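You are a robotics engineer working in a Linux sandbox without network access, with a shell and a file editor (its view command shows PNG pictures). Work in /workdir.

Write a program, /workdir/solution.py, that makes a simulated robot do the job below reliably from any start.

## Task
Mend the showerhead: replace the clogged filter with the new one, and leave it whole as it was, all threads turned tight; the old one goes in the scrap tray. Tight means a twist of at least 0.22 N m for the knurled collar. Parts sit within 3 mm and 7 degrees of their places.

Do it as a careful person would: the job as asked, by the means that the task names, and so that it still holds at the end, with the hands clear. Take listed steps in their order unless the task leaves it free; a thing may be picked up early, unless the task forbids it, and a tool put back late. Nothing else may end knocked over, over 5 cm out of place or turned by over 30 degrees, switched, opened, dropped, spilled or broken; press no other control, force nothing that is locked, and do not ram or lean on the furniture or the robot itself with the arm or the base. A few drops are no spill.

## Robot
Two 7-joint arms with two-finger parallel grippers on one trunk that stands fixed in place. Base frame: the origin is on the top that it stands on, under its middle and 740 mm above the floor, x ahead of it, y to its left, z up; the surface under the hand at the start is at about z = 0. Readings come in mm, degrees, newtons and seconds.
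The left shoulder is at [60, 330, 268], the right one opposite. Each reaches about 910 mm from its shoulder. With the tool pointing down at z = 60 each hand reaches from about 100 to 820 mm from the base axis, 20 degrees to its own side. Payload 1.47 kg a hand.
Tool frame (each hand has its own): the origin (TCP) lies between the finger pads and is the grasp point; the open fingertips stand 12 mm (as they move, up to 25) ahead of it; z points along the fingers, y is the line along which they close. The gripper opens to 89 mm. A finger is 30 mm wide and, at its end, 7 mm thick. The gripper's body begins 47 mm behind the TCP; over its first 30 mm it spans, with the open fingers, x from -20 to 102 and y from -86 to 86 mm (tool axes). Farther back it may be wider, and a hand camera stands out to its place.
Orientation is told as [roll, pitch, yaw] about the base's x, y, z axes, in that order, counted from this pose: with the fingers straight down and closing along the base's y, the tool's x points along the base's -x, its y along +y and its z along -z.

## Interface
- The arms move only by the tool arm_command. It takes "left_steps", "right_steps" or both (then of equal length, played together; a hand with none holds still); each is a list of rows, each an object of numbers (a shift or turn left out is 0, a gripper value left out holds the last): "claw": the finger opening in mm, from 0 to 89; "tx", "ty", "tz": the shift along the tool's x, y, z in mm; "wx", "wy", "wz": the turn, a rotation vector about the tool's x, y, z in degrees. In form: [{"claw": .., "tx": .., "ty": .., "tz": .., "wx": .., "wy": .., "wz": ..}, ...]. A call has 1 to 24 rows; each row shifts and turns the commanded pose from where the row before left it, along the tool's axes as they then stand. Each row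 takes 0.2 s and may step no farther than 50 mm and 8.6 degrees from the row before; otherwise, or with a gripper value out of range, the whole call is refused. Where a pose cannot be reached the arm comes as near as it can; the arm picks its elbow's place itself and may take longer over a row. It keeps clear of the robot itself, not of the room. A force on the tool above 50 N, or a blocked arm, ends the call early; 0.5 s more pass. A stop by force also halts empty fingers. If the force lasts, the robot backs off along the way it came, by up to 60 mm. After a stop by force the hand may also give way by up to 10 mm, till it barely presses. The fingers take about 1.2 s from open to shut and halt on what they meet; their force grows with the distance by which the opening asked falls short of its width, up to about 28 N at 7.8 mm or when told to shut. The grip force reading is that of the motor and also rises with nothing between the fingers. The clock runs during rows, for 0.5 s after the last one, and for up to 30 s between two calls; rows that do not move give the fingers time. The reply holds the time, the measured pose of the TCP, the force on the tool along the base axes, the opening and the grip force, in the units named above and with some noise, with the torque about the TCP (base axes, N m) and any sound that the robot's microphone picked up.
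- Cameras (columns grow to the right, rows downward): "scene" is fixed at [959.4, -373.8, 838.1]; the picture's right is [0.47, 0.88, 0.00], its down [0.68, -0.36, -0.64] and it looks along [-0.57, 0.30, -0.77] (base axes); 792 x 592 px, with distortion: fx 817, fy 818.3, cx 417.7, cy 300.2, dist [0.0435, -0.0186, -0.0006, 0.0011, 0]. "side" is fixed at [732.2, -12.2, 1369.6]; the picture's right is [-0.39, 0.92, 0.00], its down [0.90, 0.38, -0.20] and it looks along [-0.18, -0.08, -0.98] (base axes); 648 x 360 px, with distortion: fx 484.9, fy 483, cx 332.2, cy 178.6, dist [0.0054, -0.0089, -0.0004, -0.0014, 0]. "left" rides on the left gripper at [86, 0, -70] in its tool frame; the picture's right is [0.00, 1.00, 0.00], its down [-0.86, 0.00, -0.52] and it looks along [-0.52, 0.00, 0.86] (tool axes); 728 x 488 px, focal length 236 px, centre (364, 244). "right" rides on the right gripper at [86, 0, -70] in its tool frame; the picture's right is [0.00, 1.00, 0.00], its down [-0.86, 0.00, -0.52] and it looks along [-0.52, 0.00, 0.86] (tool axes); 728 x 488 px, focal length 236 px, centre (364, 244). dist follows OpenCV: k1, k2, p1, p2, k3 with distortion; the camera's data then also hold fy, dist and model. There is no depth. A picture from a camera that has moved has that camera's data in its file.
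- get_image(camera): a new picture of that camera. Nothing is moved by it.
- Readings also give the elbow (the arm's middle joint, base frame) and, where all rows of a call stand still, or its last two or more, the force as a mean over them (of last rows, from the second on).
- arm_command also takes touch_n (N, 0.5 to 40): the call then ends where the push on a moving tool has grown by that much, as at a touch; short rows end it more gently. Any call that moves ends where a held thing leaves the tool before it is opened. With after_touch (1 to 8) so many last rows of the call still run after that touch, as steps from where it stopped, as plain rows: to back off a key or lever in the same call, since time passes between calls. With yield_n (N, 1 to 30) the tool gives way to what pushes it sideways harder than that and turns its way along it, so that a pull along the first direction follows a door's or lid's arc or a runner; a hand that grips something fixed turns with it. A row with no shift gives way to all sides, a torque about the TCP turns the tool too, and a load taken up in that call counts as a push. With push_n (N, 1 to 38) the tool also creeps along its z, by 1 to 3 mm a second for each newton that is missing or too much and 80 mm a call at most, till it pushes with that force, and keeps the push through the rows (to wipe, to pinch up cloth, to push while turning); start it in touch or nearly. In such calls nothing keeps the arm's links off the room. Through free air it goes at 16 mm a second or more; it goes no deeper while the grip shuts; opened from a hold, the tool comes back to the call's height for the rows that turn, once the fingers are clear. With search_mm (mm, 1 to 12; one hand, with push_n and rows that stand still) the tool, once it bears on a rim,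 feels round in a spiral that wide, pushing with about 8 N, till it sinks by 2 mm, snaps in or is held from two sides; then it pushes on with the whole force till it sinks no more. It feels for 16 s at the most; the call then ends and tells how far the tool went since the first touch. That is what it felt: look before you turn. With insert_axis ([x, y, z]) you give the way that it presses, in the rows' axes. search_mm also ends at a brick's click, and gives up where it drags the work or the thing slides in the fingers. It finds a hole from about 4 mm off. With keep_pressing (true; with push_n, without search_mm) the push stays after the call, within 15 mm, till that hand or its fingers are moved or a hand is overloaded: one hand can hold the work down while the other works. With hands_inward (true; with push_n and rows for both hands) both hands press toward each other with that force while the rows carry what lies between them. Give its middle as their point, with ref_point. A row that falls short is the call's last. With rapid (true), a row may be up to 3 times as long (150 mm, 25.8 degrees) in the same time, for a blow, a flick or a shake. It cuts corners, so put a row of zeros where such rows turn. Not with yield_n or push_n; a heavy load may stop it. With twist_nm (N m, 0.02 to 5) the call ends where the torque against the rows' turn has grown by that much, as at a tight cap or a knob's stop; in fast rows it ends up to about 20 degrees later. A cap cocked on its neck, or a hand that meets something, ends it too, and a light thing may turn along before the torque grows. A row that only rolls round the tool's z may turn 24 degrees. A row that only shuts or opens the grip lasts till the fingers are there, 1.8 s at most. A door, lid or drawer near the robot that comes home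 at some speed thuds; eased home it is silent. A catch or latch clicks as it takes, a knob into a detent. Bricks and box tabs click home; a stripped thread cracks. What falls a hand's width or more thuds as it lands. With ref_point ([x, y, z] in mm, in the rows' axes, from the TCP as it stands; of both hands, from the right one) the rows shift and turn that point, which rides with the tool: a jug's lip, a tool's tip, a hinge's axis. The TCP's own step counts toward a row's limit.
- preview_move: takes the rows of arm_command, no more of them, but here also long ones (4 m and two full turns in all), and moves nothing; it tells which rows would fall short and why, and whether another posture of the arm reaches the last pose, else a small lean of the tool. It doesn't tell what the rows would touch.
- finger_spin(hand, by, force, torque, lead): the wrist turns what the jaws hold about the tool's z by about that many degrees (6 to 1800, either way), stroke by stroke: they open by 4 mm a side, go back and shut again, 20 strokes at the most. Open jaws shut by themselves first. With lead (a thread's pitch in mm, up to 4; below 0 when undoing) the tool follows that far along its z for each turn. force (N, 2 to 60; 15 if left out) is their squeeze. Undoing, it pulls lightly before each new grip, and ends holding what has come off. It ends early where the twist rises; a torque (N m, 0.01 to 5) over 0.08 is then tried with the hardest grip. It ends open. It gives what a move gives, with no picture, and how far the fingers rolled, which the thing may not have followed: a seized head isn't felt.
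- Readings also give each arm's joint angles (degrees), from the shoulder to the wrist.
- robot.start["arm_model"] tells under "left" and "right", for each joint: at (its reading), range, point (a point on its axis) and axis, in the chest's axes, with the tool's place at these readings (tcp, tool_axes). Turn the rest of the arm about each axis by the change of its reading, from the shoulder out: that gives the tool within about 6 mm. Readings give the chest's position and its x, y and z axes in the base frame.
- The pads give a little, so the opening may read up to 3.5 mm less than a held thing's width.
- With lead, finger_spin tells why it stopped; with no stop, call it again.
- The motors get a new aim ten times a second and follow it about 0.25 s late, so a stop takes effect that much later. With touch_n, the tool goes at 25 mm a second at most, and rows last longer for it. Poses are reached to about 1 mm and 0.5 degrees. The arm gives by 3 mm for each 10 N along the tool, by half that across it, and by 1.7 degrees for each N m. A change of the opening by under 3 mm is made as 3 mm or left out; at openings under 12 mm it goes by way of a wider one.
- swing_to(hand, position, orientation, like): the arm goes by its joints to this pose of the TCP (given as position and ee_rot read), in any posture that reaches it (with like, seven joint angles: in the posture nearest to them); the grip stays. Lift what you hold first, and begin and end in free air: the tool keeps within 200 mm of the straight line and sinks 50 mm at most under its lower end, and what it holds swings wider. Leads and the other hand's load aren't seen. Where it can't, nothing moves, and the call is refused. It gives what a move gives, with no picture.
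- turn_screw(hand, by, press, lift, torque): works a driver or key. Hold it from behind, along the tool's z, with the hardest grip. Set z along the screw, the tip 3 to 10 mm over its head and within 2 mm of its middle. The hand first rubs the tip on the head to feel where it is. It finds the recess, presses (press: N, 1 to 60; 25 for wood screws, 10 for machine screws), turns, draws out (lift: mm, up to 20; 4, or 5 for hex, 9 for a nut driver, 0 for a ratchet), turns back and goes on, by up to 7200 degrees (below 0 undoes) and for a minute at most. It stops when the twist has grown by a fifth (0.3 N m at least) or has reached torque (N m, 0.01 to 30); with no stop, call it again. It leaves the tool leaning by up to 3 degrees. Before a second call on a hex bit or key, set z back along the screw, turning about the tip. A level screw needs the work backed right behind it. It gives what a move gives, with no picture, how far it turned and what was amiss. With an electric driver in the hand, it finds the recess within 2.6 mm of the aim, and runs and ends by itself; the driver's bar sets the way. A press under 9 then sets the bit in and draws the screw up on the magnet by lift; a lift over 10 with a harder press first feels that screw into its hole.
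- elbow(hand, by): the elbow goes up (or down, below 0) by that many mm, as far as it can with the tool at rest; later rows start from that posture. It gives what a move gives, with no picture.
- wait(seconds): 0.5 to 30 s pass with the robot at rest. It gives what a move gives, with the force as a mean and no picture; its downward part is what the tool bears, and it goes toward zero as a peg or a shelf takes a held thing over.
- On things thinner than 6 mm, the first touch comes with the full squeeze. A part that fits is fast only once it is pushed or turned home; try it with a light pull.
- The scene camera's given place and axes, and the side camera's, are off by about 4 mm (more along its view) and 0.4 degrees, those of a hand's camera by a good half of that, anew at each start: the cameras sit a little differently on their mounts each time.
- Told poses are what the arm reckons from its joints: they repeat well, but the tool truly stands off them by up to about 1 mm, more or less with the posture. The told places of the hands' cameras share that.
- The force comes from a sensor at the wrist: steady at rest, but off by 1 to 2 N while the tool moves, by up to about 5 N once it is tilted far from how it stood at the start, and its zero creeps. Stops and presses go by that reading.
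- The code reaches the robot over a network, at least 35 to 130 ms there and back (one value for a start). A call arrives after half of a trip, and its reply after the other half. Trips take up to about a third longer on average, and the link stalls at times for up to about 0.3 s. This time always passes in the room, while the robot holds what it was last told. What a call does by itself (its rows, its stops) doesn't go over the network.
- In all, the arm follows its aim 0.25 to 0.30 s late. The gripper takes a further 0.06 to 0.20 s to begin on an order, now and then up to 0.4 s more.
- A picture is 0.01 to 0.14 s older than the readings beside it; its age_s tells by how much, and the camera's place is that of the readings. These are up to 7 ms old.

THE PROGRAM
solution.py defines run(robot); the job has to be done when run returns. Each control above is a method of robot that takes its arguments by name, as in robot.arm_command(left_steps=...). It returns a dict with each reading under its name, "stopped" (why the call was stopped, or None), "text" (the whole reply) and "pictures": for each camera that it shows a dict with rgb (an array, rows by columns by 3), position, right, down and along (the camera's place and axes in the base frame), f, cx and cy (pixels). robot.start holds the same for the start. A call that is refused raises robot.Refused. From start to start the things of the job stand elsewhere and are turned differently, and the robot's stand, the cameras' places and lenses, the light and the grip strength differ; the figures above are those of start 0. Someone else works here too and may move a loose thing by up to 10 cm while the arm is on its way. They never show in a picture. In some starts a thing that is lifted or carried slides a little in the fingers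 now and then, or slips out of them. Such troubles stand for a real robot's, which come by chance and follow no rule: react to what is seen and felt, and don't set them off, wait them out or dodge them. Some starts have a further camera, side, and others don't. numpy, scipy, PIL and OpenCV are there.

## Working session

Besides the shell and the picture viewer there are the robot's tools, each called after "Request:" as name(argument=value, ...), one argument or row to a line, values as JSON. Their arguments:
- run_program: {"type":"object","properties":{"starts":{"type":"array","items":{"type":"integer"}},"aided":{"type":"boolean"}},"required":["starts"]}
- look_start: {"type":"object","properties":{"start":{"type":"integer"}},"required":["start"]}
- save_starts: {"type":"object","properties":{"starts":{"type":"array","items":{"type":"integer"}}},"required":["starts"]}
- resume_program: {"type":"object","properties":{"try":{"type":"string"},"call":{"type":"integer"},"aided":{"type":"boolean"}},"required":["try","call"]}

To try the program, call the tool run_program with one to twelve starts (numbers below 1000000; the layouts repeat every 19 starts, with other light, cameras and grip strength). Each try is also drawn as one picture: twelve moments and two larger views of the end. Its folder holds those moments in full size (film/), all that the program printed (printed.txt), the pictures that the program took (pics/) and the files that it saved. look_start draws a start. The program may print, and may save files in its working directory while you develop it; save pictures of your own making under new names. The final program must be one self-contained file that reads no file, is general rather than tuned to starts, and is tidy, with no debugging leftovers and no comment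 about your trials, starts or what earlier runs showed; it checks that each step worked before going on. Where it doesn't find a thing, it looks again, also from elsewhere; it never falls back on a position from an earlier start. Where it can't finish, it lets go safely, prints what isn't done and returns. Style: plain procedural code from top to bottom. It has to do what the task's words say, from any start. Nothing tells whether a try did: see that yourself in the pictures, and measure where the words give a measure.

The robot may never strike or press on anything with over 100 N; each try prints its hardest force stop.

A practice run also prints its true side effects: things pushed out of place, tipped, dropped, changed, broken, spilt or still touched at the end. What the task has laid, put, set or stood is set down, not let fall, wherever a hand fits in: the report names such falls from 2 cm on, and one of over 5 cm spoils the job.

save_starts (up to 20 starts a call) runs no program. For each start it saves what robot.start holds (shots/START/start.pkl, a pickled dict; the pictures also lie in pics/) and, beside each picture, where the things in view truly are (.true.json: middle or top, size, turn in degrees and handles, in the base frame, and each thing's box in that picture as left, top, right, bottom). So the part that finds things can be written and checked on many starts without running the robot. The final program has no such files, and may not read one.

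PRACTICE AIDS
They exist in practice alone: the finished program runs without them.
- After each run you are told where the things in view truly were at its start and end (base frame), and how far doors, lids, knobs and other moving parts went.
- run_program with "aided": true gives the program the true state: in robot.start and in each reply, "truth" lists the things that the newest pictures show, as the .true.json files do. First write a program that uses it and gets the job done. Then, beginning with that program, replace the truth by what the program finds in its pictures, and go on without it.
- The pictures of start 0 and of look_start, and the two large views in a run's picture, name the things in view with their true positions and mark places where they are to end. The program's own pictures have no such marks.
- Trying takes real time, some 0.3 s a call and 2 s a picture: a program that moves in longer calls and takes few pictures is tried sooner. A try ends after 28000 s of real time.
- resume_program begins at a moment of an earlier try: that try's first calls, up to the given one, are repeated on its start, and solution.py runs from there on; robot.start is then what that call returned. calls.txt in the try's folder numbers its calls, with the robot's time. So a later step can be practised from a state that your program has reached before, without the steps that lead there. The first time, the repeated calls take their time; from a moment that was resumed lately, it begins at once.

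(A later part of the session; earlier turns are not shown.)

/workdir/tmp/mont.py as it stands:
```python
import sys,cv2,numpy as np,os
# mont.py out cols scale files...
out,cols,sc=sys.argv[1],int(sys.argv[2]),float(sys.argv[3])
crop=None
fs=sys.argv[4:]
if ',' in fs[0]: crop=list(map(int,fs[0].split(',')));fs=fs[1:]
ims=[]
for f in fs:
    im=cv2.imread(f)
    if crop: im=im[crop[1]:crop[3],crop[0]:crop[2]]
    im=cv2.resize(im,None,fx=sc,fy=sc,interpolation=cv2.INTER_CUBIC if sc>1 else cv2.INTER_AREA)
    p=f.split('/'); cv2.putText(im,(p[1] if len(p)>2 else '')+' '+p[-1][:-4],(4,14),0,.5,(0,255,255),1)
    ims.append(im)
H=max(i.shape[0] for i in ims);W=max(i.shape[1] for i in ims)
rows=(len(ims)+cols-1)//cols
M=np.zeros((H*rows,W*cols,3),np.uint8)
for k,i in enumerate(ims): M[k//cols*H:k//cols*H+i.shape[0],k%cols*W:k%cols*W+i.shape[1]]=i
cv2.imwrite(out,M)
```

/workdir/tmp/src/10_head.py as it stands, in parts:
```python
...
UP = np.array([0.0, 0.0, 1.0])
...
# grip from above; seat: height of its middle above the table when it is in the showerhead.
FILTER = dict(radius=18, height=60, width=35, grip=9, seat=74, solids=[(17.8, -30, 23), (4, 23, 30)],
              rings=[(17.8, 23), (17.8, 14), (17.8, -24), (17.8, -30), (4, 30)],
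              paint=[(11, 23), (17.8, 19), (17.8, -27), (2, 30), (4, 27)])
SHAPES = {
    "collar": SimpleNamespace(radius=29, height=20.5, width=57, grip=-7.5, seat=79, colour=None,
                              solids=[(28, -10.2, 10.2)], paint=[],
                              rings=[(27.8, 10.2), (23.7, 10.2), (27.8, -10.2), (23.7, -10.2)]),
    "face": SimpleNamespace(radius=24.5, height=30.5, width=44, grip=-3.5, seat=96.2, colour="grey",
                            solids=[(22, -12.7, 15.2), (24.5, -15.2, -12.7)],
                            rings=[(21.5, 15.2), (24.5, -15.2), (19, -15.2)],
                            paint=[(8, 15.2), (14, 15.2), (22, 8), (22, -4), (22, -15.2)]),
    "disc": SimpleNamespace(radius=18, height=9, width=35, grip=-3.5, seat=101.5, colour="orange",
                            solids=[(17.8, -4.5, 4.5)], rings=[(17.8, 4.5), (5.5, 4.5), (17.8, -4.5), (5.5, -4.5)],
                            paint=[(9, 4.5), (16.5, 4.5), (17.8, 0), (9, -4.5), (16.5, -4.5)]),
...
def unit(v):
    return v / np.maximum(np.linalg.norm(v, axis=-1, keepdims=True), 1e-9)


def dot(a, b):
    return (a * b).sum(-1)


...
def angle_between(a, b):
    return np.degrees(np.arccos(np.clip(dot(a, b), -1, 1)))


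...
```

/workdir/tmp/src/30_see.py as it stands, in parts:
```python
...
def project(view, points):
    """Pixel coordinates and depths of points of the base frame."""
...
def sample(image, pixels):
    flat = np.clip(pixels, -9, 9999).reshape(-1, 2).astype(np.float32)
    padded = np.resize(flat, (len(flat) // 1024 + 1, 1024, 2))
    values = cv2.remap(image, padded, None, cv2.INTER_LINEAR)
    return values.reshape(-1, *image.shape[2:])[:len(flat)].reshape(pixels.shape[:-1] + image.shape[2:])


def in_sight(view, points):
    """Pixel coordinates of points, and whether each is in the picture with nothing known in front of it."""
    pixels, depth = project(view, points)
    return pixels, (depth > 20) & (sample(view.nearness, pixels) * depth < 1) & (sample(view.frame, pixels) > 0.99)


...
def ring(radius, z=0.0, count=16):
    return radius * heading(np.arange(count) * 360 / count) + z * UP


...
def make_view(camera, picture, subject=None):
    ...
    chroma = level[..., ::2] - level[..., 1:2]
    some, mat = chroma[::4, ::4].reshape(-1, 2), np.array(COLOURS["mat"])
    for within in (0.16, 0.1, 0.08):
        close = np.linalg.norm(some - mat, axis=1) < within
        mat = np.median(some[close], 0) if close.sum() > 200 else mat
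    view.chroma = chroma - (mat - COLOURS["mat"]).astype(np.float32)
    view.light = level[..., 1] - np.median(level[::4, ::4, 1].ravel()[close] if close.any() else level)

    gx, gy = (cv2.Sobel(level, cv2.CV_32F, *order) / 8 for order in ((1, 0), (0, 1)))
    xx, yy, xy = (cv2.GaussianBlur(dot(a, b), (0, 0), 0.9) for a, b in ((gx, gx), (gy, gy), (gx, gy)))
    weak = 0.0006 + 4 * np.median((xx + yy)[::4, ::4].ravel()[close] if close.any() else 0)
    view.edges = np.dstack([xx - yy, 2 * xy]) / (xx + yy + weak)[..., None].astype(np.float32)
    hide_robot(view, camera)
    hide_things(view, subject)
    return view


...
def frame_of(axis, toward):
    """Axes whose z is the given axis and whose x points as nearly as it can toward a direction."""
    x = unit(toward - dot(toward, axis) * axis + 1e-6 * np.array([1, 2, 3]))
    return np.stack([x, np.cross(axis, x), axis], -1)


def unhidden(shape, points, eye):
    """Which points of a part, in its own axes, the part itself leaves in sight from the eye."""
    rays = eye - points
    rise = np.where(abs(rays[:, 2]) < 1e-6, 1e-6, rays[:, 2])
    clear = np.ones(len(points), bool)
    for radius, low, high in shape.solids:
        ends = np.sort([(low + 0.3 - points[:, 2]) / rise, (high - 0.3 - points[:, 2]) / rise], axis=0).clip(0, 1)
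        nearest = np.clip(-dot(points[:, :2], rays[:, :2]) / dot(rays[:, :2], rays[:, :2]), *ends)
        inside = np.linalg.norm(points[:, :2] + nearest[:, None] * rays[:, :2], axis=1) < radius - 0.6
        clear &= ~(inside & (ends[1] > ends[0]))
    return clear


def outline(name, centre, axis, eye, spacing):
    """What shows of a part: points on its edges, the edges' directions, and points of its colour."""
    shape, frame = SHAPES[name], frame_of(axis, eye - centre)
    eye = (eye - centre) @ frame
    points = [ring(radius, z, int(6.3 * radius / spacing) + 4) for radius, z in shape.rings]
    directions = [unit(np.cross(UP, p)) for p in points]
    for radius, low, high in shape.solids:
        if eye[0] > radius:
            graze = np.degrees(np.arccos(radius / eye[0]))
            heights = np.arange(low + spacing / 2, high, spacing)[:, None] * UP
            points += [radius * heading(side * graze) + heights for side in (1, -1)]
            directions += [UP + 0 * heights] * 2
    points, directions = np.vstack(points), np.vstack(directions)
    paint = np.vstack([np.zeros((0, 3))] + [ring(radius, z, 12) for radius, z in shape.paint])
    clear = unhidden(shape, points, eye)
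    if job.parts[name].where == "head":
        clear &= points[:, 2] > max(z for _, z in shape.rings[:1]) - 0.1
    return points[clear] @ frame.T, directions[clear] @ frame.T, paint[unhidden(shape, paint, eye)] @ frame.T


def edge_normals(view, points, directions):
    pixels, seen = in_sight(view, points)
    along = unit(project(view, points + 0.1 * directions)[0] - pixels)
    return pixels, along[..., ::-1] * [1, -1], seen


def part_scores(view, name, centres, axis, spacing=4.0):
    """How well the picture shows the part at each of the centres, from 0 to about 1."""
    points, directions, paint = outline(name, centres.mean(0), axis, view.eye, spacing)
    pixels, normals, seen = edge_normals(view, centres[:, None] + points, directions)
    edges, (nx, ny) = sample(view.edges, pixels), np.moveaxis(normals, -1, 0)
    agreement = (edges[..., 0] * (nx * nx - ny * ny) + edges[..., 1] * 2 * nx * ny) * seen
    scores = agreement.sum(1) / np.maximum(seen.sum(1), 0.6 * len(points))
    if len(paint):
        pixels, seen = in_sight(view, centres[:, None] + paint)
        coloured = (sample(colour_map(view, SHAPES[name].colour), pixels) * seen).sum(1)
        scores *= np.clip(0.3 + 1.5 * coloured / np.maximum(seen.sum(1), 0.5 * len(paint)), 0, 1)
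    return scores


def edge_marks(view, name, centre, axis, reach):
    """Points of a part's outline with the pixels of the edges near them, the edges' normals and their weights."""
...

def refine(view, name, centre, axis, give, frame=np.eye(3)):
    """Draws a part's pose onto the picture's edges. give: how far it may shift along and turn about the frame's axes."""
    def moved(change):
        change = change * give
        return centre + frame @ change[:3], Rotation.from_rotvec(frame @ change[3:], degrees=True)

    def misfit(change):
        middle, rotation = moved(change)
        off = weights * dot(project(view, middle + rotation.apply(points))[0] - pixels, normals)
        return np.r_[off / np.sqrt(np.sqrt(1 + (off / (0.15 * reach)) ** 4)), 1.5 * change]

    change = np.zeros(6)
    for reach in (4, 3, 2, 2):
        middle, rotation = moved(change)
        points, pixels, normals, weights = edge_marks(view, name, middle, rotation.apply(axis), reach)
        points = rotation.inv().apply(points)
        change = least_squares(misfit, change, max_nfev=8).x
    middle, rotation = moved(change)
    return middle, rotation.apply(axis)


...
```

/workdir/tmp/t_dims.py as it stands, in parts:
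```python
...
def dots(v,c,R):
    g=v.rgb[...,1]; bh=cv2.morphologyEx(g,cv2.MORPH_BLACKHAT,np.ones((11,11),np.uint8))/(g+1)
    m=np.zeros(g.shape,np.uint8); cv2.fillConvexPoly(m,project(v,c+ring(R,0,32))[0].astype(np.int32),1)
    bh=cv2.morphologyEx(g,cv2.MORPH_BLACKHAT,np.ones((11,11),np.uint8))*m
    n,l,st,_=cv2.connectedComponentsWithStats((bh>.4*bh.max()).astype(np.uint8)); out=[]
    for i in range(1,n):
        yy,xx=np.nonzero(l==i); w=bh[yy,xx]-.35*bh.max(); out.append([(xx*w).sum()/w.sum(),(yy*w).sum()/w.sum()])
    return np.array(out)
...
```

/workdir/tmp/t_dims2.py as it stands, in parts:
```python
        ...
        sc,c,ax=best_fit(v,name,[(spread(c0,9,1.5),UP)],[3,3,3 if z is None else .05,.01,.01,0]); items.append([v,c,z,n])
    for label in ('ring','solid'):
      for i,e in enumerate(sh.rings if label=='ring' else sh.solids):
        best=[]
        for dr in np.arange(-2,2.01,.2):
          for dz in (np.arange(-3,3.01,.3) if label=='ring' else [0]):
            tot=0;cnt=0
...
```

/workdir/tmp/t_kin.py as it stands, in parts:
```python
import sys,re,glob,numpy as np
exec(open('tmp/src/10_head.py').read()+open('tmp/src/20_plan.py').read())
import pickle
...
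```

View /workdir/tmp/b.png

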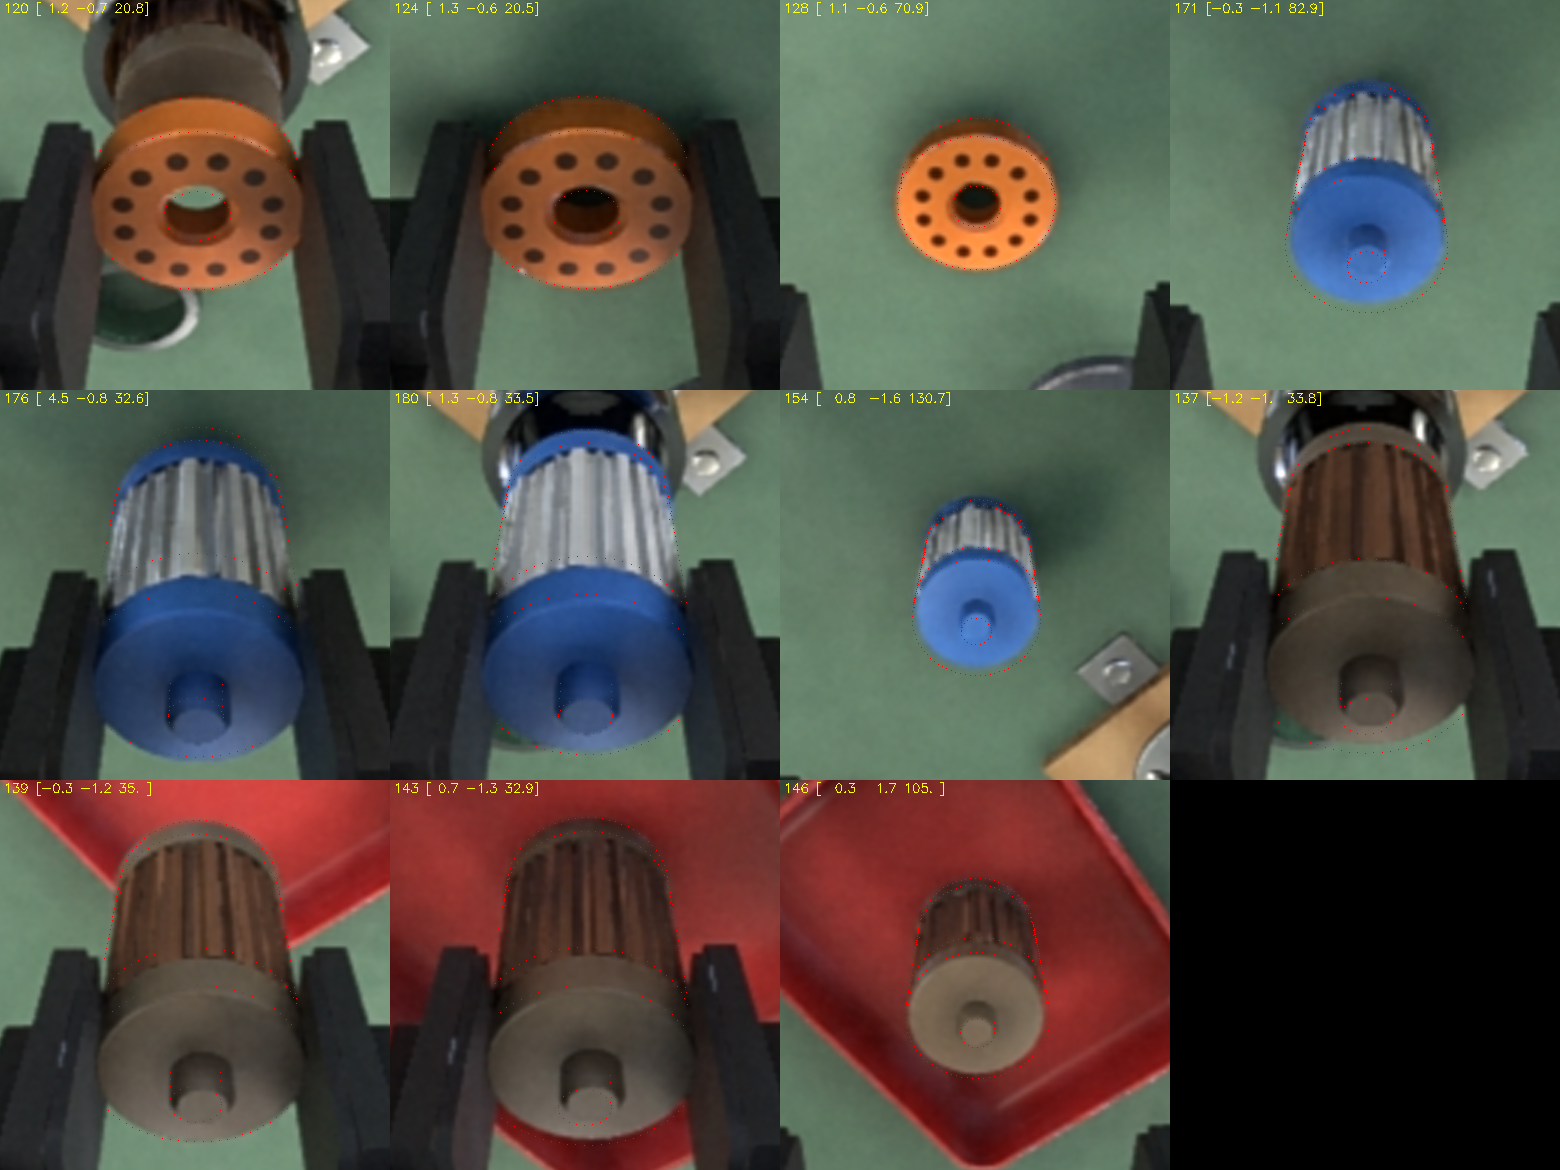

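```bash
cd /workdir; python3 - <<'E'
s=open('tmp/src/10_head.py').read()
s=s.replace('''solids=[(17.8, -30, 23), (4, 23, 30)],
              rings=[(17.8, 23), (17.8, 14), (17.8, -24), (17.8, -30), (4, 30)],
              paint=[(11, 23), (17.8, 19), (17.8, -27), (2, 30), (4, 27)])''','''solids=[(17.7, -30, 22), (5, 22, 30)],
              rings=[(17.5, 21.6), (18, 16), (17.8, -24), (17.7, -29.5), (4.4, 29.5)],
              paint=[(11, 22), (17.8, 19), (17.8, -27), (2, 30), (5, 26)])''')
s=s.replace("solids=[(28, -10.2, 10.2)]","solids=[(28.6, -10.2, 10.2)]").replace("rings=[(27.8, 10.2), (23.7, 10.2), (27.8, -10.2), (23.7, -10.2)]","rings=[(27.4, 10.2), (22.6, 10.2), (28.2, -9.8), (22.6, -10.2)]")
s=s.replace("rings=[(21.5, 15.2), (24.5, -15.2)","rings=[(21.4, 14.8), (24.5, -15)")
s=s.replace("solids=[(17.8, -4.5, 4.5)], rings=[(17.8, 4.5), (5.5, 4.5), (17.8, -4.5), (5.5, -4.5)]","solids=[(18, -4.5, 4.5)], rings=[(17.8, 4.2), (5.6, 3.6), (17.8, -4.2), (5.6, -4.2)]")
open('tmp/src/10_head.py','w').write(s)
s=open('tmp/t_dims2.py').read()
s=s.replace("np.arange(-2,2.01,.2)","np.arange(-1.2,1.21,.2)").replace("np.arange(-3,3.01,.3)","np.arange(-1.8,1.81,.3)")
s=s.replace("    for label in","    print(name,[((c-v.tcp)@v.tool).round(1).tolist() for v,c,z,n in items])\n    for label in")
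open('tmp/t_dims2.py','w').write(s)
E
python3 tmp/t_dims2.py
```

```text
face [[0.3, -2.1, 43.6], [0.3, -2.2, 20.1], [-1.1, -0.6, 20.3], [-2.9, 1.9, 20.4], [-0.0, -0.6, 70.0], [-0.4, -0.4, 70.6], [-1.5, 1.3, 20.2], [-0.9, -0.5, 19.2], [0.6, 0.4, 63.6]]
face ring (21.4, 14.8) 167 [(0.207, 22.2, 16.0), (0.206, 22.0, 15.7), (0.205, 22.0, 16.0), (0.204, 22.4, 16.3)]
face ring (24.5, -15) 265 [(0.376, 24.7, -14.4), (0.376, 24.7, -14.7), (0.373, 24.5, -15.0), (0.372, 24.7, -15.0)]
face ring (19, -15.2) 0 [(0.0, 20.2, -13.4), (0.0, 20.2, -13.7), (0.0, 20.2, -14.0), (0.0, 20.2, -14.3)]
face solid (22, -12.7, 15.2) 150 [(0.315, 22.2, -12.7), (0.312, 22.4, -12.7), (0.302, 22.0, -12.7), (0.296, 22.6, -12.7)]
face solid (24.5, -15.2, -12.7) 173 [(0.441, 24.7, -15.2), (0.435, 24.9, -15.2), (0.422, 24.5, -15.2), (0.4, 25.1, -15.2)]
collar [[1.7, -0.6, 14.1], [1.2, -0.6, 14.3], [1.0, -0.7, 64.2], [1.4, -0.6, 64.0], [1.2, -0.6, 14.3], [1.6, -0.6, 13.9]]
collar ring (27.4, 10.2) 279 [(0.464, 27.4, 10.2), (0.456, 27.4, 10.5), (0.453, 27.6, 10.2), (0.441, 27.2, 10.5)]
collar ring (22.6, 10.2) 324 [(0.546, 22.4, 10.2), (0.545, 22.6, 10.2), (0.535, 22.4, 10.5), (0.526, 22.6, 10.5)]
collar ring (28.2, -9.8) 146 [(0.43, 28.6, -9.2), (0.43, 28.6, -9.5), (0.429, 28.8, -8.9), (0.423, 28.8, -9.2)]
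collar ring (22.6, -10.2) 0 [(0.0, 23.8, -8.4), (0.0, 23.8, -8.7), (0.0, 23.8, -9.0), (0.0, 23.8, -9.3)]
collar solid (28.6, -10.2, 10.2) 76 [(0.365, 29.0, -10.2), (0.365, 28.8, -10.2), (0.334, 28.6, -10.2), (0.319, 29.2, -10.2)]
disc [[1.9, -1.0, 38.1], [1.2, -0.9, 20.6], [1.9, -0.7, 19.9], [1.5, -0.6, 20.5], [1.1, -0.5, 70.9], [1.2, -1.4, 71.1], [0.8, -0.5, 20.7], [1.4, -0.6, 19.9]]
disc ring (17.8, 4.2) 365 [(0.558, 18.0, 4.2), (0.549, 17.8, 4.2), (0.547, 18.2, 4.2), (0.547, 18.0, 4.5)]
disc ring (5.6, 3.6) 0 [(0.0, 6.8, 5.4), (0.0, 6.8, 5.1), (0.0, 6.8, 4.8), (0.0, 6.8, 4.5)]
disc ring (17.8, -4.2) 194 [(0.502, 18.0, -3.9), (0.497, 18.2, -3.6), (0.494, 18.0, -3.6), (0.494, 17.8, -4.2)]
disc ring (5.6, -4.2) 0 [(0.0, 6.8, -2.4), (0.0, 6.8, -2.7), (0.0, 6.8, -3.0), (0.0, 6.8, -3.3)]
disc solid (18, -4.5, 4.5) 90 [(0.608, 18.0, -4.5), (0.597, 18.2, -4.5), (0.58, 17.8, -4.5), (0.569, 18.4, -4.5)]
new filter [[-0.3, -1.2, 82.9], [0.6, -0.7, 32.5], [0.2, -0.7, 33.4], [1.3, -1.6, 130.7]]
new filter ring (17.5, 21.6) 190 [(0.401, 17.1, 21.3), (0.397, 16.9, 21.3), (0.395, 16.9, 21.6), (0.395, 16.7, 21.9)]
new filter ring (18, 16) 100 [(0.546, 17.6, 14.5), (0.544, 17.6, 14.2), (0.542, 17.4, 14.2), (0.538, 17.8, 14.8)]
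new filter ring (17.8, -24) 124 [(0.518, 17.8, -23.7), (0.516, 17.8, -23.4), (0.516, 17.8, -24.0), (0.514, 18.0, -22.8)]
new filter ring (17.7, -29.5) 124 [(0.44, 18.3, -31.3), (0.439, 18.3, -31.0), (0.439, 18.1, -31.3), (0.435, 18.5, -30.7)]
new filter ring (4.4, 29.5) 116 [(0.424, 4.0, 28.6), (0.424, 3.8, 28.3), (0.42, 3.8, 28.6), (0.419, 4.2, 28.9)]
new filter solid (17.7, -30, 22) 91 [(0.547, 17.7, -30.0), (0.534, 17.5, -30.0), (0.524, 17.9, -30.0), (0.491, 18.1, -30.0)]
new filter solid (5, 22, 30) 120 [(0.343, 5.0, 22.0), (0.339, 5.2, 22.0), (0.301, 4.8, 22.0), (0.272, 3.8, 22.0)]
old filter [[-1.3, -1.0, 34.1], [-1.2, -0.9, 34.1], [1.0, -1.4, 32.9], [0.7, 1.5, 105.0]]
old filter ring (17.5, 21.6) 165 [(0.38, 16.7, 22.5), (0.376, 16.9, 22.2), (0.374, 16.7, 22.2), (0.373, 16.9, 22.5)]
old filter ring (18, 16) 85 [(0.246, 17.8, 14.5), (0.246, 17.6, 14.5), (0.245, 17.8, 14.8), (0.242, 17.0, 14.2)]
old filter ring (17.8, -24) 124 [(0.384, 18.0, -23.4), (0.383, 18.2, -23.1), (0.383, 18.0, -23.7), (0.381, 18.2, -22.8)]
old filter ring (17.7, -29.5) 124 [(0.366, 18.3, -31.3), (0.365, 18.5, -31.0), (0.365, 18.3, -31.0), (0.364, 18.5, -31.3)]
old filter ring (4.4, 29.5) 116 [(0.346, 3.2, 28.6), (0.345, 3.4, 28.9), (0.345, 3.4, 28.6), (0.343, 3.2, 28.9)]
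old filter solid (17.7, -30, 22) 81 [(0.455, 17.7, -30.0), (0.454, 17.5, -30.0), (0.444, 17.3, -30.0), (0.426, 17.9, -30.0)]
old filter solid (5, 22, 30) 120 [(0.323, 4.2, 22.0), (0.318, 4.0, 22.0), (0.31, 4.4, 22.0), (0.303, 3.8, 22.0)]
```

View /workdir/tmp/a.png

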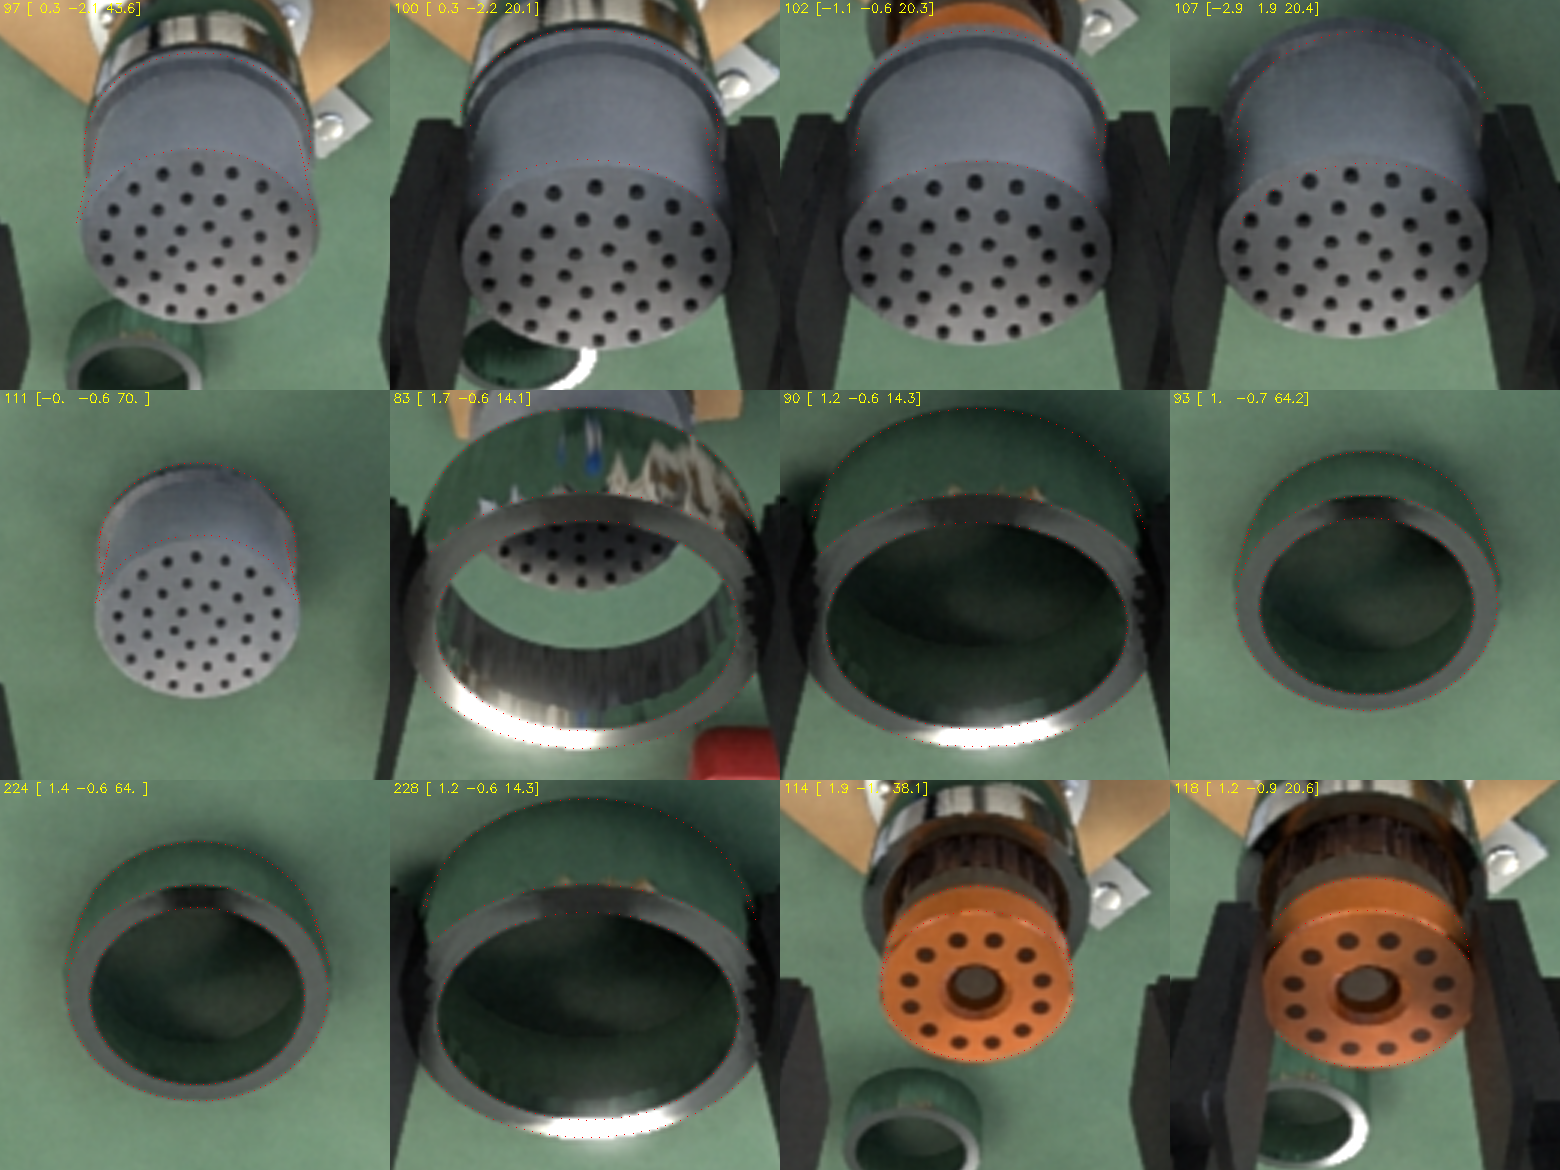

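```bash
cd /workdir; python3 - <<'E'
s=open('tmp/src/30_see.py').read()
s=s.replace("[(low + 0.3 - points[:, 2]) / rise, (high - 0.3 - points[:, 2]) / rise]","[(low + 1 - points[:, 2]) / rise, (high - 1 - points[:, 2]) / rise]").replace("< radius - 0.6","< radius - 0.5")
s=s.replace('''def refine(view''','''def dot_marks(view, name, centre, axis):
    """The same for the dark dots on the top of the face or the disc, each taken to lie on one of its circles."""
    shape, frame = SHAPES[name], frame_of(axis, view.eye - centre)
    top = centre + axis * shape.height / 2
    rim, seen = in_sight(view, top + ring(max(shape.dots, default=0) + 3.5, 0, 24) @ frame.T)
    left, upper, width, height = cv2.boundingRect(rim.astype(np.int32))
    patch = view.rgb[max(upper, 0):upper + height, max(left, 0):left + width, 0]
    if not shape.dots or angle_between(axis, unit(view.eye - top)) > 65 or seen.mean() < 0.5 or patch.shape != (height, width):
        return np.zeros((0, 3)), np.zeros((0, 2)), np.zeros((0, 2)), np.zeros(0)
    inside = cv2.fillConvexPoly(np.zeros(patch.shape, np.uint8), np.int32(rim - (left, upper)), 1)
    around = cv2.morphologyEx(patch, cv2.MORPH_CLOSE, np.ones((width // 14 * 2 + 3,) * 2, np.uint8))
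    dark = inside * (1 - patch / (around + 1))
    dark = np.maximum(dark - max(0.12, 0.45 * dark.max()), 0)
    count, labels = cv2.connectedComponents((dark > 0).astype(np.uint8), connectivity=4)
    rows, columns = np.indices(dark.shape)
    mass, u, v = (np.bincount(labels.ravel(), (dark * a).ravel(), count)[1:] for a in (1, columns + left, rows + upper))
    pixels = np.c_[u / mass, v / mass]
    rays = np.c_[(pixels - (view.cx, view.cy)) / (view.fx, view.fy), np.ones(len(pixels))] @ view.axes
    spots = view.eye - top + rays * (dot(top - view.eye, axis) / dot(rays, axis))[:, None]
    off = np.linalg.norm(spots, axis=1)[:, None] - shape.dots
    points = top + unit(spots) * np.array(shape.dots)[abs(off).argmin(1), None]
    _, normals, seen = edge_normals(view, points, unit(np.cross(axis, spots)))
    return points - centre, pixels, normals, 2.5 * seen * (abs(off).min(1) < 2)


def refine(view''')
s=s.replace('''        points, pixels, normals, weights = edge_marks(view, name, middle, rotation.apply(axis), reach)
''','''        pose = view, name, middle, rotation.apply(axis)
        points, pixels, normals, weights = map(np.concatenate, zip(edge_marks(*pose, reach), dot_marks(*pose)))
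''')
s=s.replace("clear &= points[:, 2] > max(z for _, z in shape.rings[:1]) - 0.1","clear &= points[:, 2] > shape.rings[0][1] - 1")
open('tmp/src/30_see.py','w').write(s)
s=open('tmp/src/10_head.py').read()
s=s.replace("seat=74, solids","seat=74, dots=[], solids").replace('seat=79, colour=None,','seat=79, colour=None, dots=[],').replace('seat=96.2, colour="grey",','seat=96.2, colour="grey", dots=[5.05, 11.07, 17.06],').replace('seat=101.5, colour="orange",','seat=101.5, colour="orange", dots=[13],')
s=s.replace("rings=[(21.4, 14.8), (24.5, -15)","rings=[(21.8, 15), (24.5, -15)").replace("solids=[(28.6, -10.2, 10.2)]","solids=[(28.9, -10.2, 10.2)]").replace("(22.6, 10.2), (28.2, -9.8), (22.6, -10.2)","(22.5, 10.2), (28.6, -9.4), (22.5, -10.2)").replace("(17.8, 4.2), (5.6, 3.6), (17.8, -4.2), (5.6, -4.2)","(18, 4.2), (5.6, 3.6), (18, -4), (5.6, -3.6)")
s=s.replace("rings=[(17.5, 21.6), (18, 16), (17.8, -24), (17.7, -29.5), (4.4, 29.5)]","rings=[(17.1, 22), (17.7, 15), (17.7, -23), (17.7, -30), (3.8, 29.5)]")
open('tmp/src/10_head.py','w').write(s)
s=open('tmp/t_dims2.py').read()
s=s.replace("    for label in","""    if sh.dots:
        for v,c,z,n in items:
            P,uv,nn,w=dot_marks(v,name,c,UP); print('   dots',n,(w>0).sum(),len(w),(dot(uv-project(v,c+P)[0],unit(project(v,c+P)[0]-project(v,c+UP*sh.height/2)[0]))[w>0]).mean().round(2))
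    for label in""")
open('tmp/t_dims2.py','w').write(s)
E
python3 tmp/t_dims2.py
```

```text
face [[1.1, -1.5, 43.6], [0.1, -2.3, 20.1], [-1.6, -0.5, 20.6], [-1.2, 1.4, 20.4], [-0.4, -0.6, 70.1], [-0.7, -0.2, 70.6], [1.3, 1.4, 20.2], [1.1, -0.6, 19.8], [0.5, 0.5, 63.6]]
   dots 97 36 38 -0.04
   dots 100 35 39 0.26
   dots 102 36 42 0.3
   dots 107 30 37 0.39
   dots 111 36 39 -0.03
   dots 207 36 38 0.12
   dots 211 30 37 -0.37
   dots 215 36 44 -0.11
   dots 221 36 36 -0.05
face ring (21.8, 15) 426 [(0.301, 21.8, 13.2), (0.3, 21.6, 13.5), (0.3, 21.4, 13.8), (0.298, 21.2, 14.1)]
face ring (24.5, -15) 267 [(0.382, 24.9, -13.8), (0.382, 24.7, -14.1), (0.381, 24.9, -13.5), (0.38, 24.7, -13.8)]
face ring (19, -15.2) 0 [(0.0, 20.2, -13.4), (0.0, 20.2, -13.7), (0.0, 20.2, -14.0), (0.0, 20.2, -14.3)]
face solid (22, -12.7, 15.2) 150 [(0.323, 22.2, -12.7), (0.317, 22.0, -12.7), (0.312, 22.4, -12.7), (0.285, 22.6, -12.7)]
face solid (24.5, -15.2, -12.7) 211 [(0.419, 24.7, -15.2), (0.406, 24.5, -15.2), (0.398, 24.9, -15.2), (0.375, 24.3, -15.2)]
collar [[1.4, -0.5, 14.2], [1.2, -0.6, 14.3], [1.0, -0.7, 64.2], [1.3, -0.6, 64.0], [1.1, -0.6, 14.3], [1.3, -0.6, 14.1]]
collar ring (27.4, 10.2) 280 [(0.471, 27.4, 10.2), (0.461, 27.6, 10.2), (0.453, 27.4, 10.5), (0.441, 27.6, 10.5)]
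collar ring (22.5, 10.2) 327 [(0.553, 22.5, 10.2), (0.534, 22.7, 10.2), (0.53, 22.5, 10.5), (0.527, 22.3, 10.2)]
collar ring (28.6, -9.4) 146 [(0.441, 28.8, -9.1), (0.438, 28.6, -9.4), (0.437, 28.6, -9.7), (0.434, 28.8, -9.4)]
collar ring (22.5, -10.2) 0 [(0.0, 23.7, -8.4), (0.0, 23.7, -8.7), (0.0, 23.7, -9.0), (0.0, 23.7, -9.3)]
collar solid (28.9, -10.2, 10.2) 72 [(0.38, 28.9, -10.2), (0.359, 29.1, -10.2), (0.354, 28.7, -10.2), (0.299, 29.3, -10.2)]
disc [[1.8, -1.3, 38.1], [1.4, -0.5, 20.6], [1.5, -0.6, 20.4], [1.4, -0.6, 20.5], [1.2, -0.5, 70.9], [1.1, -1.2, 71.1], [0.7, -0.5, 20.7], [1.0, -0.7, 20.3]]
   dots 114 12 17 -0.54
   dots 118 12 15 -0.61
   dots 120 12 13 -0.63
   dots 124 12 14 -0.62
   dots 128 12 14 -0.49
   dots 189 12 14 -0.46
   dots 193 12 14 -0.57
   dots 198 12 13 -0.68
disc ring (18, 4.2) 361 [(0.565, 18.0, 4.2), (0.556, 18.2, 4.2), (0.549, 18.0, 4.5), (0.548, 17.8, 4.2)]
disc ring (5.6, 3.6) 480 [(0.63, 5.4, 3.3), (0.626, 5.6, 3.3), (0.62, 5.6, 3.0), (0.619, 5.4, 3.0)]
disc ring (18, -4) 193 [(0.512, 18.0, -4.0), (0.509, 18.2, -3.7), (0.504, 18.2, -3.4), (0.503, 17.8, -4.3)]
disc ring (5.6, -3.6) 0 [(0.0, 6.8, -1.8), (0.0, 6.8, -2.1), (0.0, 6.8, -2.4), (0.0, 6.8, -2.7)]
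disc solid (18, -4.5, 4.5) 90 [(0.612, 18.0, -4.5), (0.605, 18.2, -4.5), (0.597, 17.8, -4.5), (0.571, 18.4, -4.5)]
new filter [[0.5, -1.1, 82.9], [1.4, -0.6, 32.6], [1.0, -0.7, 33.0], [1.7, -1.6, 130.7]]
new filter ring (17.1, 22) 192 [(0.42, 16.9, 22.0), (0.416, 16.7, 22.3), (0.414, 16.9, 22.3), (0.414, 16.7, 22.0)]
new filter ring (17.7, 15) 97 [(0.56, 17.3, 15.0), (0.559, 17.5, 15.3), (0.559, 17.5, 15.0), (0.559, 17.3, 14.7)]
new filter ring (17.7, -23) 124 [(0.512, 17.7, -22.1), (0.511, 17.7, -22.4), (0.511, 17.7, -22.7), (0.509, 17.9, -21.8)]
new filter ring (17.7, -30) 124 [(0.442, 17.9, -30.9), (0.441, 17.9, -31.2), (0.44, 18.1, -30.3), (0.44, 18.1, -30.6)]
new filter ring (3.8, 29.5) 240 [(0.364, 3.8, 29.2), (0.359, 4.0, 29.2), (0.35, 3.8, 28.9), (0.343, 4.0, 29.5)]
new filter solid (17.7, -30, 22) 90 [(0.542, 17.5, -30.0), (0.529, 17.7, -30.0), (0.513, 17.3, -30.0), (0.5, 17.9, -30.0)]
new filter solid (5, 22, 30) 120 [(0.37, 5.0, 22.0), (0.346, 5.2, 22.0), (0.332, 4.8, 22.0), (0.28, 4.6, 22.0)]
old filter [[0.0, -0.6, 33.2], [-0.2, -0.7, 33.5], [0.3, -0.3, 32.9], [0.4, 1.6, 105.0]]
old filter ring (17.1, 22) 170 [(0.425, 16.5, 22.6), (0.423, 16.7, 22.3), (0.42, 16.5, 22.3), (0.419, 16.7, 22.6)]
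old filter ring (17.7, 15) 84 [(0.326, 16.7, 14.1), (0.322, 16.9, 14.4), (0.322, 16.5, 13.8), (0.317, 17.1, 14.7)]
old filter ring (17.7, -23) 124 [(0.371, 18.1, -21.5), (0.371, 18.1, -21.8), (0.368, 18.3, -21.5), (0.368, 16.9, -24.2)]
old filter ring (17.7, -30) 124 [(0.401, 18.1, -30.3), (0.401, 17.9, -30.9), (0.4, 18.1, -30.6), (0.399, 17.9, -30.6)]
old filter ring (3.8, 29.5) 240 [(0.368, 3.8, 29.2), (0.366, 4.0, 29.2), (0.348, 4.0, 28.9), (0.346, 3.8, 28.9)]
old filter solid (17.7, -30, 22) 79 [(0.418, 17.3, -30.0), (0.416, 17.5, -30.0), (0.41, 17.7, -30.0), (0.41, 17.1, -30.0)]
old filter solid (5, 22, 30) 120 [(0.392, 5.0, 22.0), (0.371, 4.8, 22.0), (0.364, 5.2, 22.0), (0.335, 4.6, 22.0)]
```

```bash
cd /workdir; python3 - <<'E'
s=open('tmp/src/30_see.py').read()
s=s.replace('''    gx, gy = (''','''    red = view.rgb[..., 0]
    view.dark = 1 - red / (cv2.morphologyEx(red, cv2.MORPH_CLOSE, np.ones((11, 11), np.uint8)) + 1)
    gx, gy = (''')
a=s.index('def dot_marks'); b=s.index('def refine(view')
s=s[:a]+'''def dot_marks(view, name, centre, axis):
    """The same for the dark dots on the top of the face or the disc, each taken to lie on one of its circles."""
    shape, top = SHAPES[name], centre + axis * SHAPES[name].height / 2
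    if not shows_dots(view, name, centre, axis):
        return np.zeros((0, 3)), np.zeros((0, 2)), np.zeros((0, 2)), np.zeros(0)
    rim = project(view, top + ring(shape.dots[-1] + 3) @ frame_of(axis, view.eye - centre).T)[0]
    dark = view.dark * cv2.fillConvexPoly(np.zeros(view.dark.shape, np.uint8), np.int32(np.rint(rim)), 1)
    dark = np.maximum(dark - max(0.15, 0.5 * dark.max()), 0)
    count, labels = cv2.connectedComponents((dark > 0).astype(np.uint8), connectivity=4)
    rows, columns = np.nonzero(dark)
    mass, u, v = (np.bincount(labels[rows, columns], dark[rows, columns] * a, count)[1:] for a in (1, columns, rows))
    pixels = np.c_[u / mass, v / mass]
    rays = np.c_[(pixels - (view.cx, view.cy)) / (view.fx, view.fy), np.ones(len(pixels))] @ view.axes
    spots = view.eye - top + rays * (dot(top - view.eye, axis) / dot(rays, axis))[:, None]
    off = abs(np.linalg.norm(spots, axis=1)[:, None] - shape.dots)
    points = top + unit(spots) * np.array(shape.dots)[off.argmin(1), None]
    _, normals, seen = edge_normals(view, points, unit(np.cross(axis, spots)))
    return points - centre, pixels, normals, 2.5 * seen * (off.min(1) < 2)


'''+s[b:]
s=s.replace('''def part_scores(view''','''def shows_dots(view, name, centre, axis):
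    return bool(SHAPES[name].dots) and angle_between(axis, unit(view.eye - centre)) < 62


def dottedness(view, name, centres, axis):
    """How clearly the circles of dots show on a part's top, from 0 to 1."""
    shape, frame = SHAPES[name], frame_of(axis, view.eye - centres[0])
    on, off = (np.vstack([ring(radius + shift, shape.height / 2, 29) for radius in shape.dots]) @ frame.T
               for shift in (0, -3))
    on, off = (np.minimum(sample(view.dark, project(view, centres[:, None] + p)[0]), 0.4).mean(1) for p in (on, off))
    return np.clip((on - off) / 0.12, 0, 1)


def part_scores(view''')
s=s.replace('''    if len(paint):
''','''    if shows_dots(view, name, centres.mean(0), axis):
        scores = 0.65 * scores + 0.35 * dottedness(view, name, centres, axis)
    if len(paint):
''')
open('tmp/src/30_see.py','w').write(s)
s=open('tmp/src/10_head.py').read()
s=s.replace("dots=[13]","dots=[12.7]").replace("(5.6, 3.6), (18, -4), (5.6, -3.6)","(5.5, 3.5), (18, -4), (5.5, -3.5)").replace("[(17.1, 22), (17.7, 15), (17.7, -23), (17.7, -30), (3.8, 29.5)]","[(16.8, 22), (17.4, 14.8), (17.8, -22.4), (18, -30), (3.8, 29.1)]").replace("solids=[(17.7, -30, 22)","solids=[(17.5, -30, 22)")
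open('tmp/src/10_head.py','w').write(s)
s=open('tmp/t_dims2.py').read()
s=s.replace("(w>0).sum(),len(w),","(w>0).sum(),len(w),dottedness(v,name,c[None],UP).round(2),part_scores(v,name,c[None],UP).round(2),")
open('tmp/t_dims2.py','w').write(s)
E
python3 tmp/t_dims2.py | grep -v " 0 \[(0.0"; python3 tmp/mont.py tmp/m0.png 4 2 264,170,464,370 $(ls runs/006_start2/pics/*right.png | tail -4)
```

```text
face [[1.1, -1.6, 43.6], [2.0, -1.0, 20.1], [-1.5, -0.5, 20.5], [-0.2, -0.5, 20.4], [-0.4, -0.6, 70.1], [-0.7, -0.2, 70.6], [0.7, -0.5, 20.2], [1.1, -0.6, 19.8], [0.5, 0.5, 63.6]]
   dots 97 36 36 [1.] [0.75] -0.05
   dots 100 32 36 [0.11] [0.42] -0.03
   dots 102 36 36 [1.] [0.71] 0.26
   dots 107 36 36 [1.] [0.65] 0.08
   dots 111 36 36 [1.] [0.85] -0.03
   dots 207 36 36 [1.] [0.85] 0.11
   dots 211 36 36 [1.] [0.68] 0.01
   dots 215 36 36 [1.] [0.72] -0.11
   dots 221 36 36 [1.] [0.77] -0.05
face ring (21.8, 15) 423 [(0.307, 20.6, 14.7), (0.302, 20.6, 15.0), (0.294, 21.4, 14.1), (0.294, 21.4, 13.8)]
face ring (24.5, -15) 261 [(0.413, 24.7, -14.7), (0.412, 24.7, -14.4), (0.411, 24.9, -13.8), (0.411, 24.9, -14.1)]
face solid (22, -12.7, 15.2) 148 [(0.329, 22.2, -12.7), (0.323, 22.0, -12.7), (0.319, 22.4, -12.7), (0.287, 22.6, -12.7)]
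face solid (24.5, -15.2, -12.7) 197 [(0.461, 24.7, -15.2), (0.436, 24.9, -15.2), (0.427, 24.5, -15.2), (0.398, 25.1, -15.2)]
collar [[1.4, -0.5, 14.2], [1.2, -0.6, 14.3], [1.0, -0.7, 64.2], [1.3, -0.6, 64.0], [1.1, -0.6, 14.3], [1.3, -0.6, 14.1]]
collar ring (27.4, 10.2) 280 [(0.471, 27.4, 10.2), (0.461, 27.6, 10.2), (0.453, 27.4, 10.5), (0.441, 27.6, 10.5)]
collar ring (22.5, 10.2) 327 [(0.553, 22.5, 10.2), (0.534, 22.7, 10.2), (0.53, 22.5, 10.5), (0.527, 22.3, 10.2)]
collar ring (28.6, -9.4) 146 [(0.441, 28.8, -9.1), (0.438, 28.6, -9.4), (0.437, 28.6, -9.7), (0.434, 28.8, -9.4)]
collar solid (28.9, -10.2, 10.2) 72 [(0.38, 28.9, -10.2), (0.359, 29.1, -10.2), (0.354, 28.7, -10.2), (0.299, 29.3, -10.2)]
disc [[1.8, -1.3, 38.1], [1.4, -0.7, 20.6], [1.4, -0.6, 20.5], [1.4, -0.6, 20.5], [1.2, -0.5, 70.9], [1.1, -1.2, 71.1], [0.7, -0.6, 20.7], [0.9, -0.7, 20.5]]
   dots 114 12 17 [1.] [0.88] -0.07
   dots 118 12 14 [1.] [0.88] -0.08
   dots 120 12 13 [1.] [0.86] -0.08
   dots 124 12 13 [1.] [0.92] -0.08
   dots 128 12 13 [1.] [0.79] -0.08
   dots 189 12 13 [1.] [0.68] -0.07
   dots 193 12 13 [1.] [0.93] -0.04
   dots 198 12 13 [1.] [0.87] -0.1
disc ring (18, 4.2) 363 [(0.565, 18.0, 4.2), (0.556, 18.2, 4.2), (0.554, 18.0, 4.5), (0.548, 17.8, 4.2)]
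disc ring (5.5, 3.5) 480 [(0.633, 5.5, 3.2), (0.623, 5.5, 3.5), (0.615, 5.3, 3.2), (0.613, 5.7, 3.2)]
disc ring (18, -4) 193 [(0.509, 18.0, -4.0), (0.508, 18.2, -3.7), (0.506, 17.8, -4.3), (0.504, 18.2, -3.4)]
disc solid (18, -4.5, 4.5) 90 [(0.613, 18.0, -4.5), (0.605, 18.2, -4.5), (0.597, 17.8, -4.5), (0.57, 18.4, -4.5)]
new filter [[0.7, -1.1, 82.9], [1.3, -0.7, 32.5], [1.7, -0.6, 32.2], [1.8, -1.5, 130.7]]
new filter ring (16.8, 22) 194 [(0.423, 16.8, 22.0), (0.42, 16.6, 22.3), (0.416, 16.6, 22.0), (0.415, 17.0, 22.0)]
new filter ring (17.4, 14.8) 98 [(0.564, 17.4, 15.1), (0.564, 17.2, 14.8), (0.556, 17.4, 14.8), (0.554, 17.0, 14.5)]
new filter ring (17.8, -22.4) 124 [(0.517, 17.6, -20.6), (0.513, 17.6, -22.7), (0.512, 17.8, -21.8), (0.512, 17.6, -22.4)]
new filter ring (18, -30) 132 [(0.45, 18.2, -29.4), (0.45, 18.2, -29.7), (0.449, 18.2, -30.0), (0.447, 18.2, -29.1)]
new filter ring (3.8, 29.1) 240 [(0.375, 3.8, 29.1), (0.37, 4.0, 29.1), (0.357, 3.8, 28.8), (0.355, 3.6, 29.1)]
new filter solid (17.5, -30, 22) 93 [(0.547, 17.5, -30.0), (0.528, 17.3, -30.0), (0.524, 17.7, -30.0), (0.498, 17.9, -30.0)]
new filter solid (5, 22, 30) 120 [(0.376, 5.0, 22.0), (0.346, 4.8, 22.0), (0.339, 5.2, 22.0), (0.276, 4.6, 22.0)]
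old filter [[0.4, -0.8, 32.7], [0.2, -0.9, 32.9], [0.3, -1.0, 32.9], [0.0, 1.4, 105.0]]
old filter ring (16.8, 22) 168 [(0.421, 16.6, 22.3), (0.413, 16.4, 22.3), (0.404, 16.8, 22.3), (0.403, 16.8, 22.0)]
old filter ring (17.4, 14.8) 85 [(0.312, 17.2, 14.5), (0.31, 17.2, 14.8), (0.309, 17.4, 14.8), (0.309, 17.0, 14.5)]
old filter ring (17.8, -22.4) 124 [(0.398, 17.8, -22.1), (0.395, 18.0, -21.8), (0.394, 17.8, -21.8), (0.393, 17.8, -22.4)]
old filter ring (18, -30) 132 [(0.427, 18.2, -30.0), (0.426, 18.4, -29.7), (0.424, 18.2, -30.3), (0.423, 18.4, -29.4)]
old filter ring (3.8, 29.1) 240 [(0.328, 4.0, 28.8), (0.327, 3.8, 29.1), (0.324, 4.0, 29.1), (0.323, 3.8, 28.8)]
old filter solid (17.5, -30, 22) 80 [(0.464, 17.5, -30.0), (0.464, 17.3, -30.0), (0.451, 17.1, -30.0), (0.439, 17.7, -30.0)]
old filter solid (5, 22, 30) 120 [(0.357, 4.2, 22.0), (0.336, 4.4, 22.0), (0.336, 4.0, 22.0), (0.295, 3.8, 22.0)]
```

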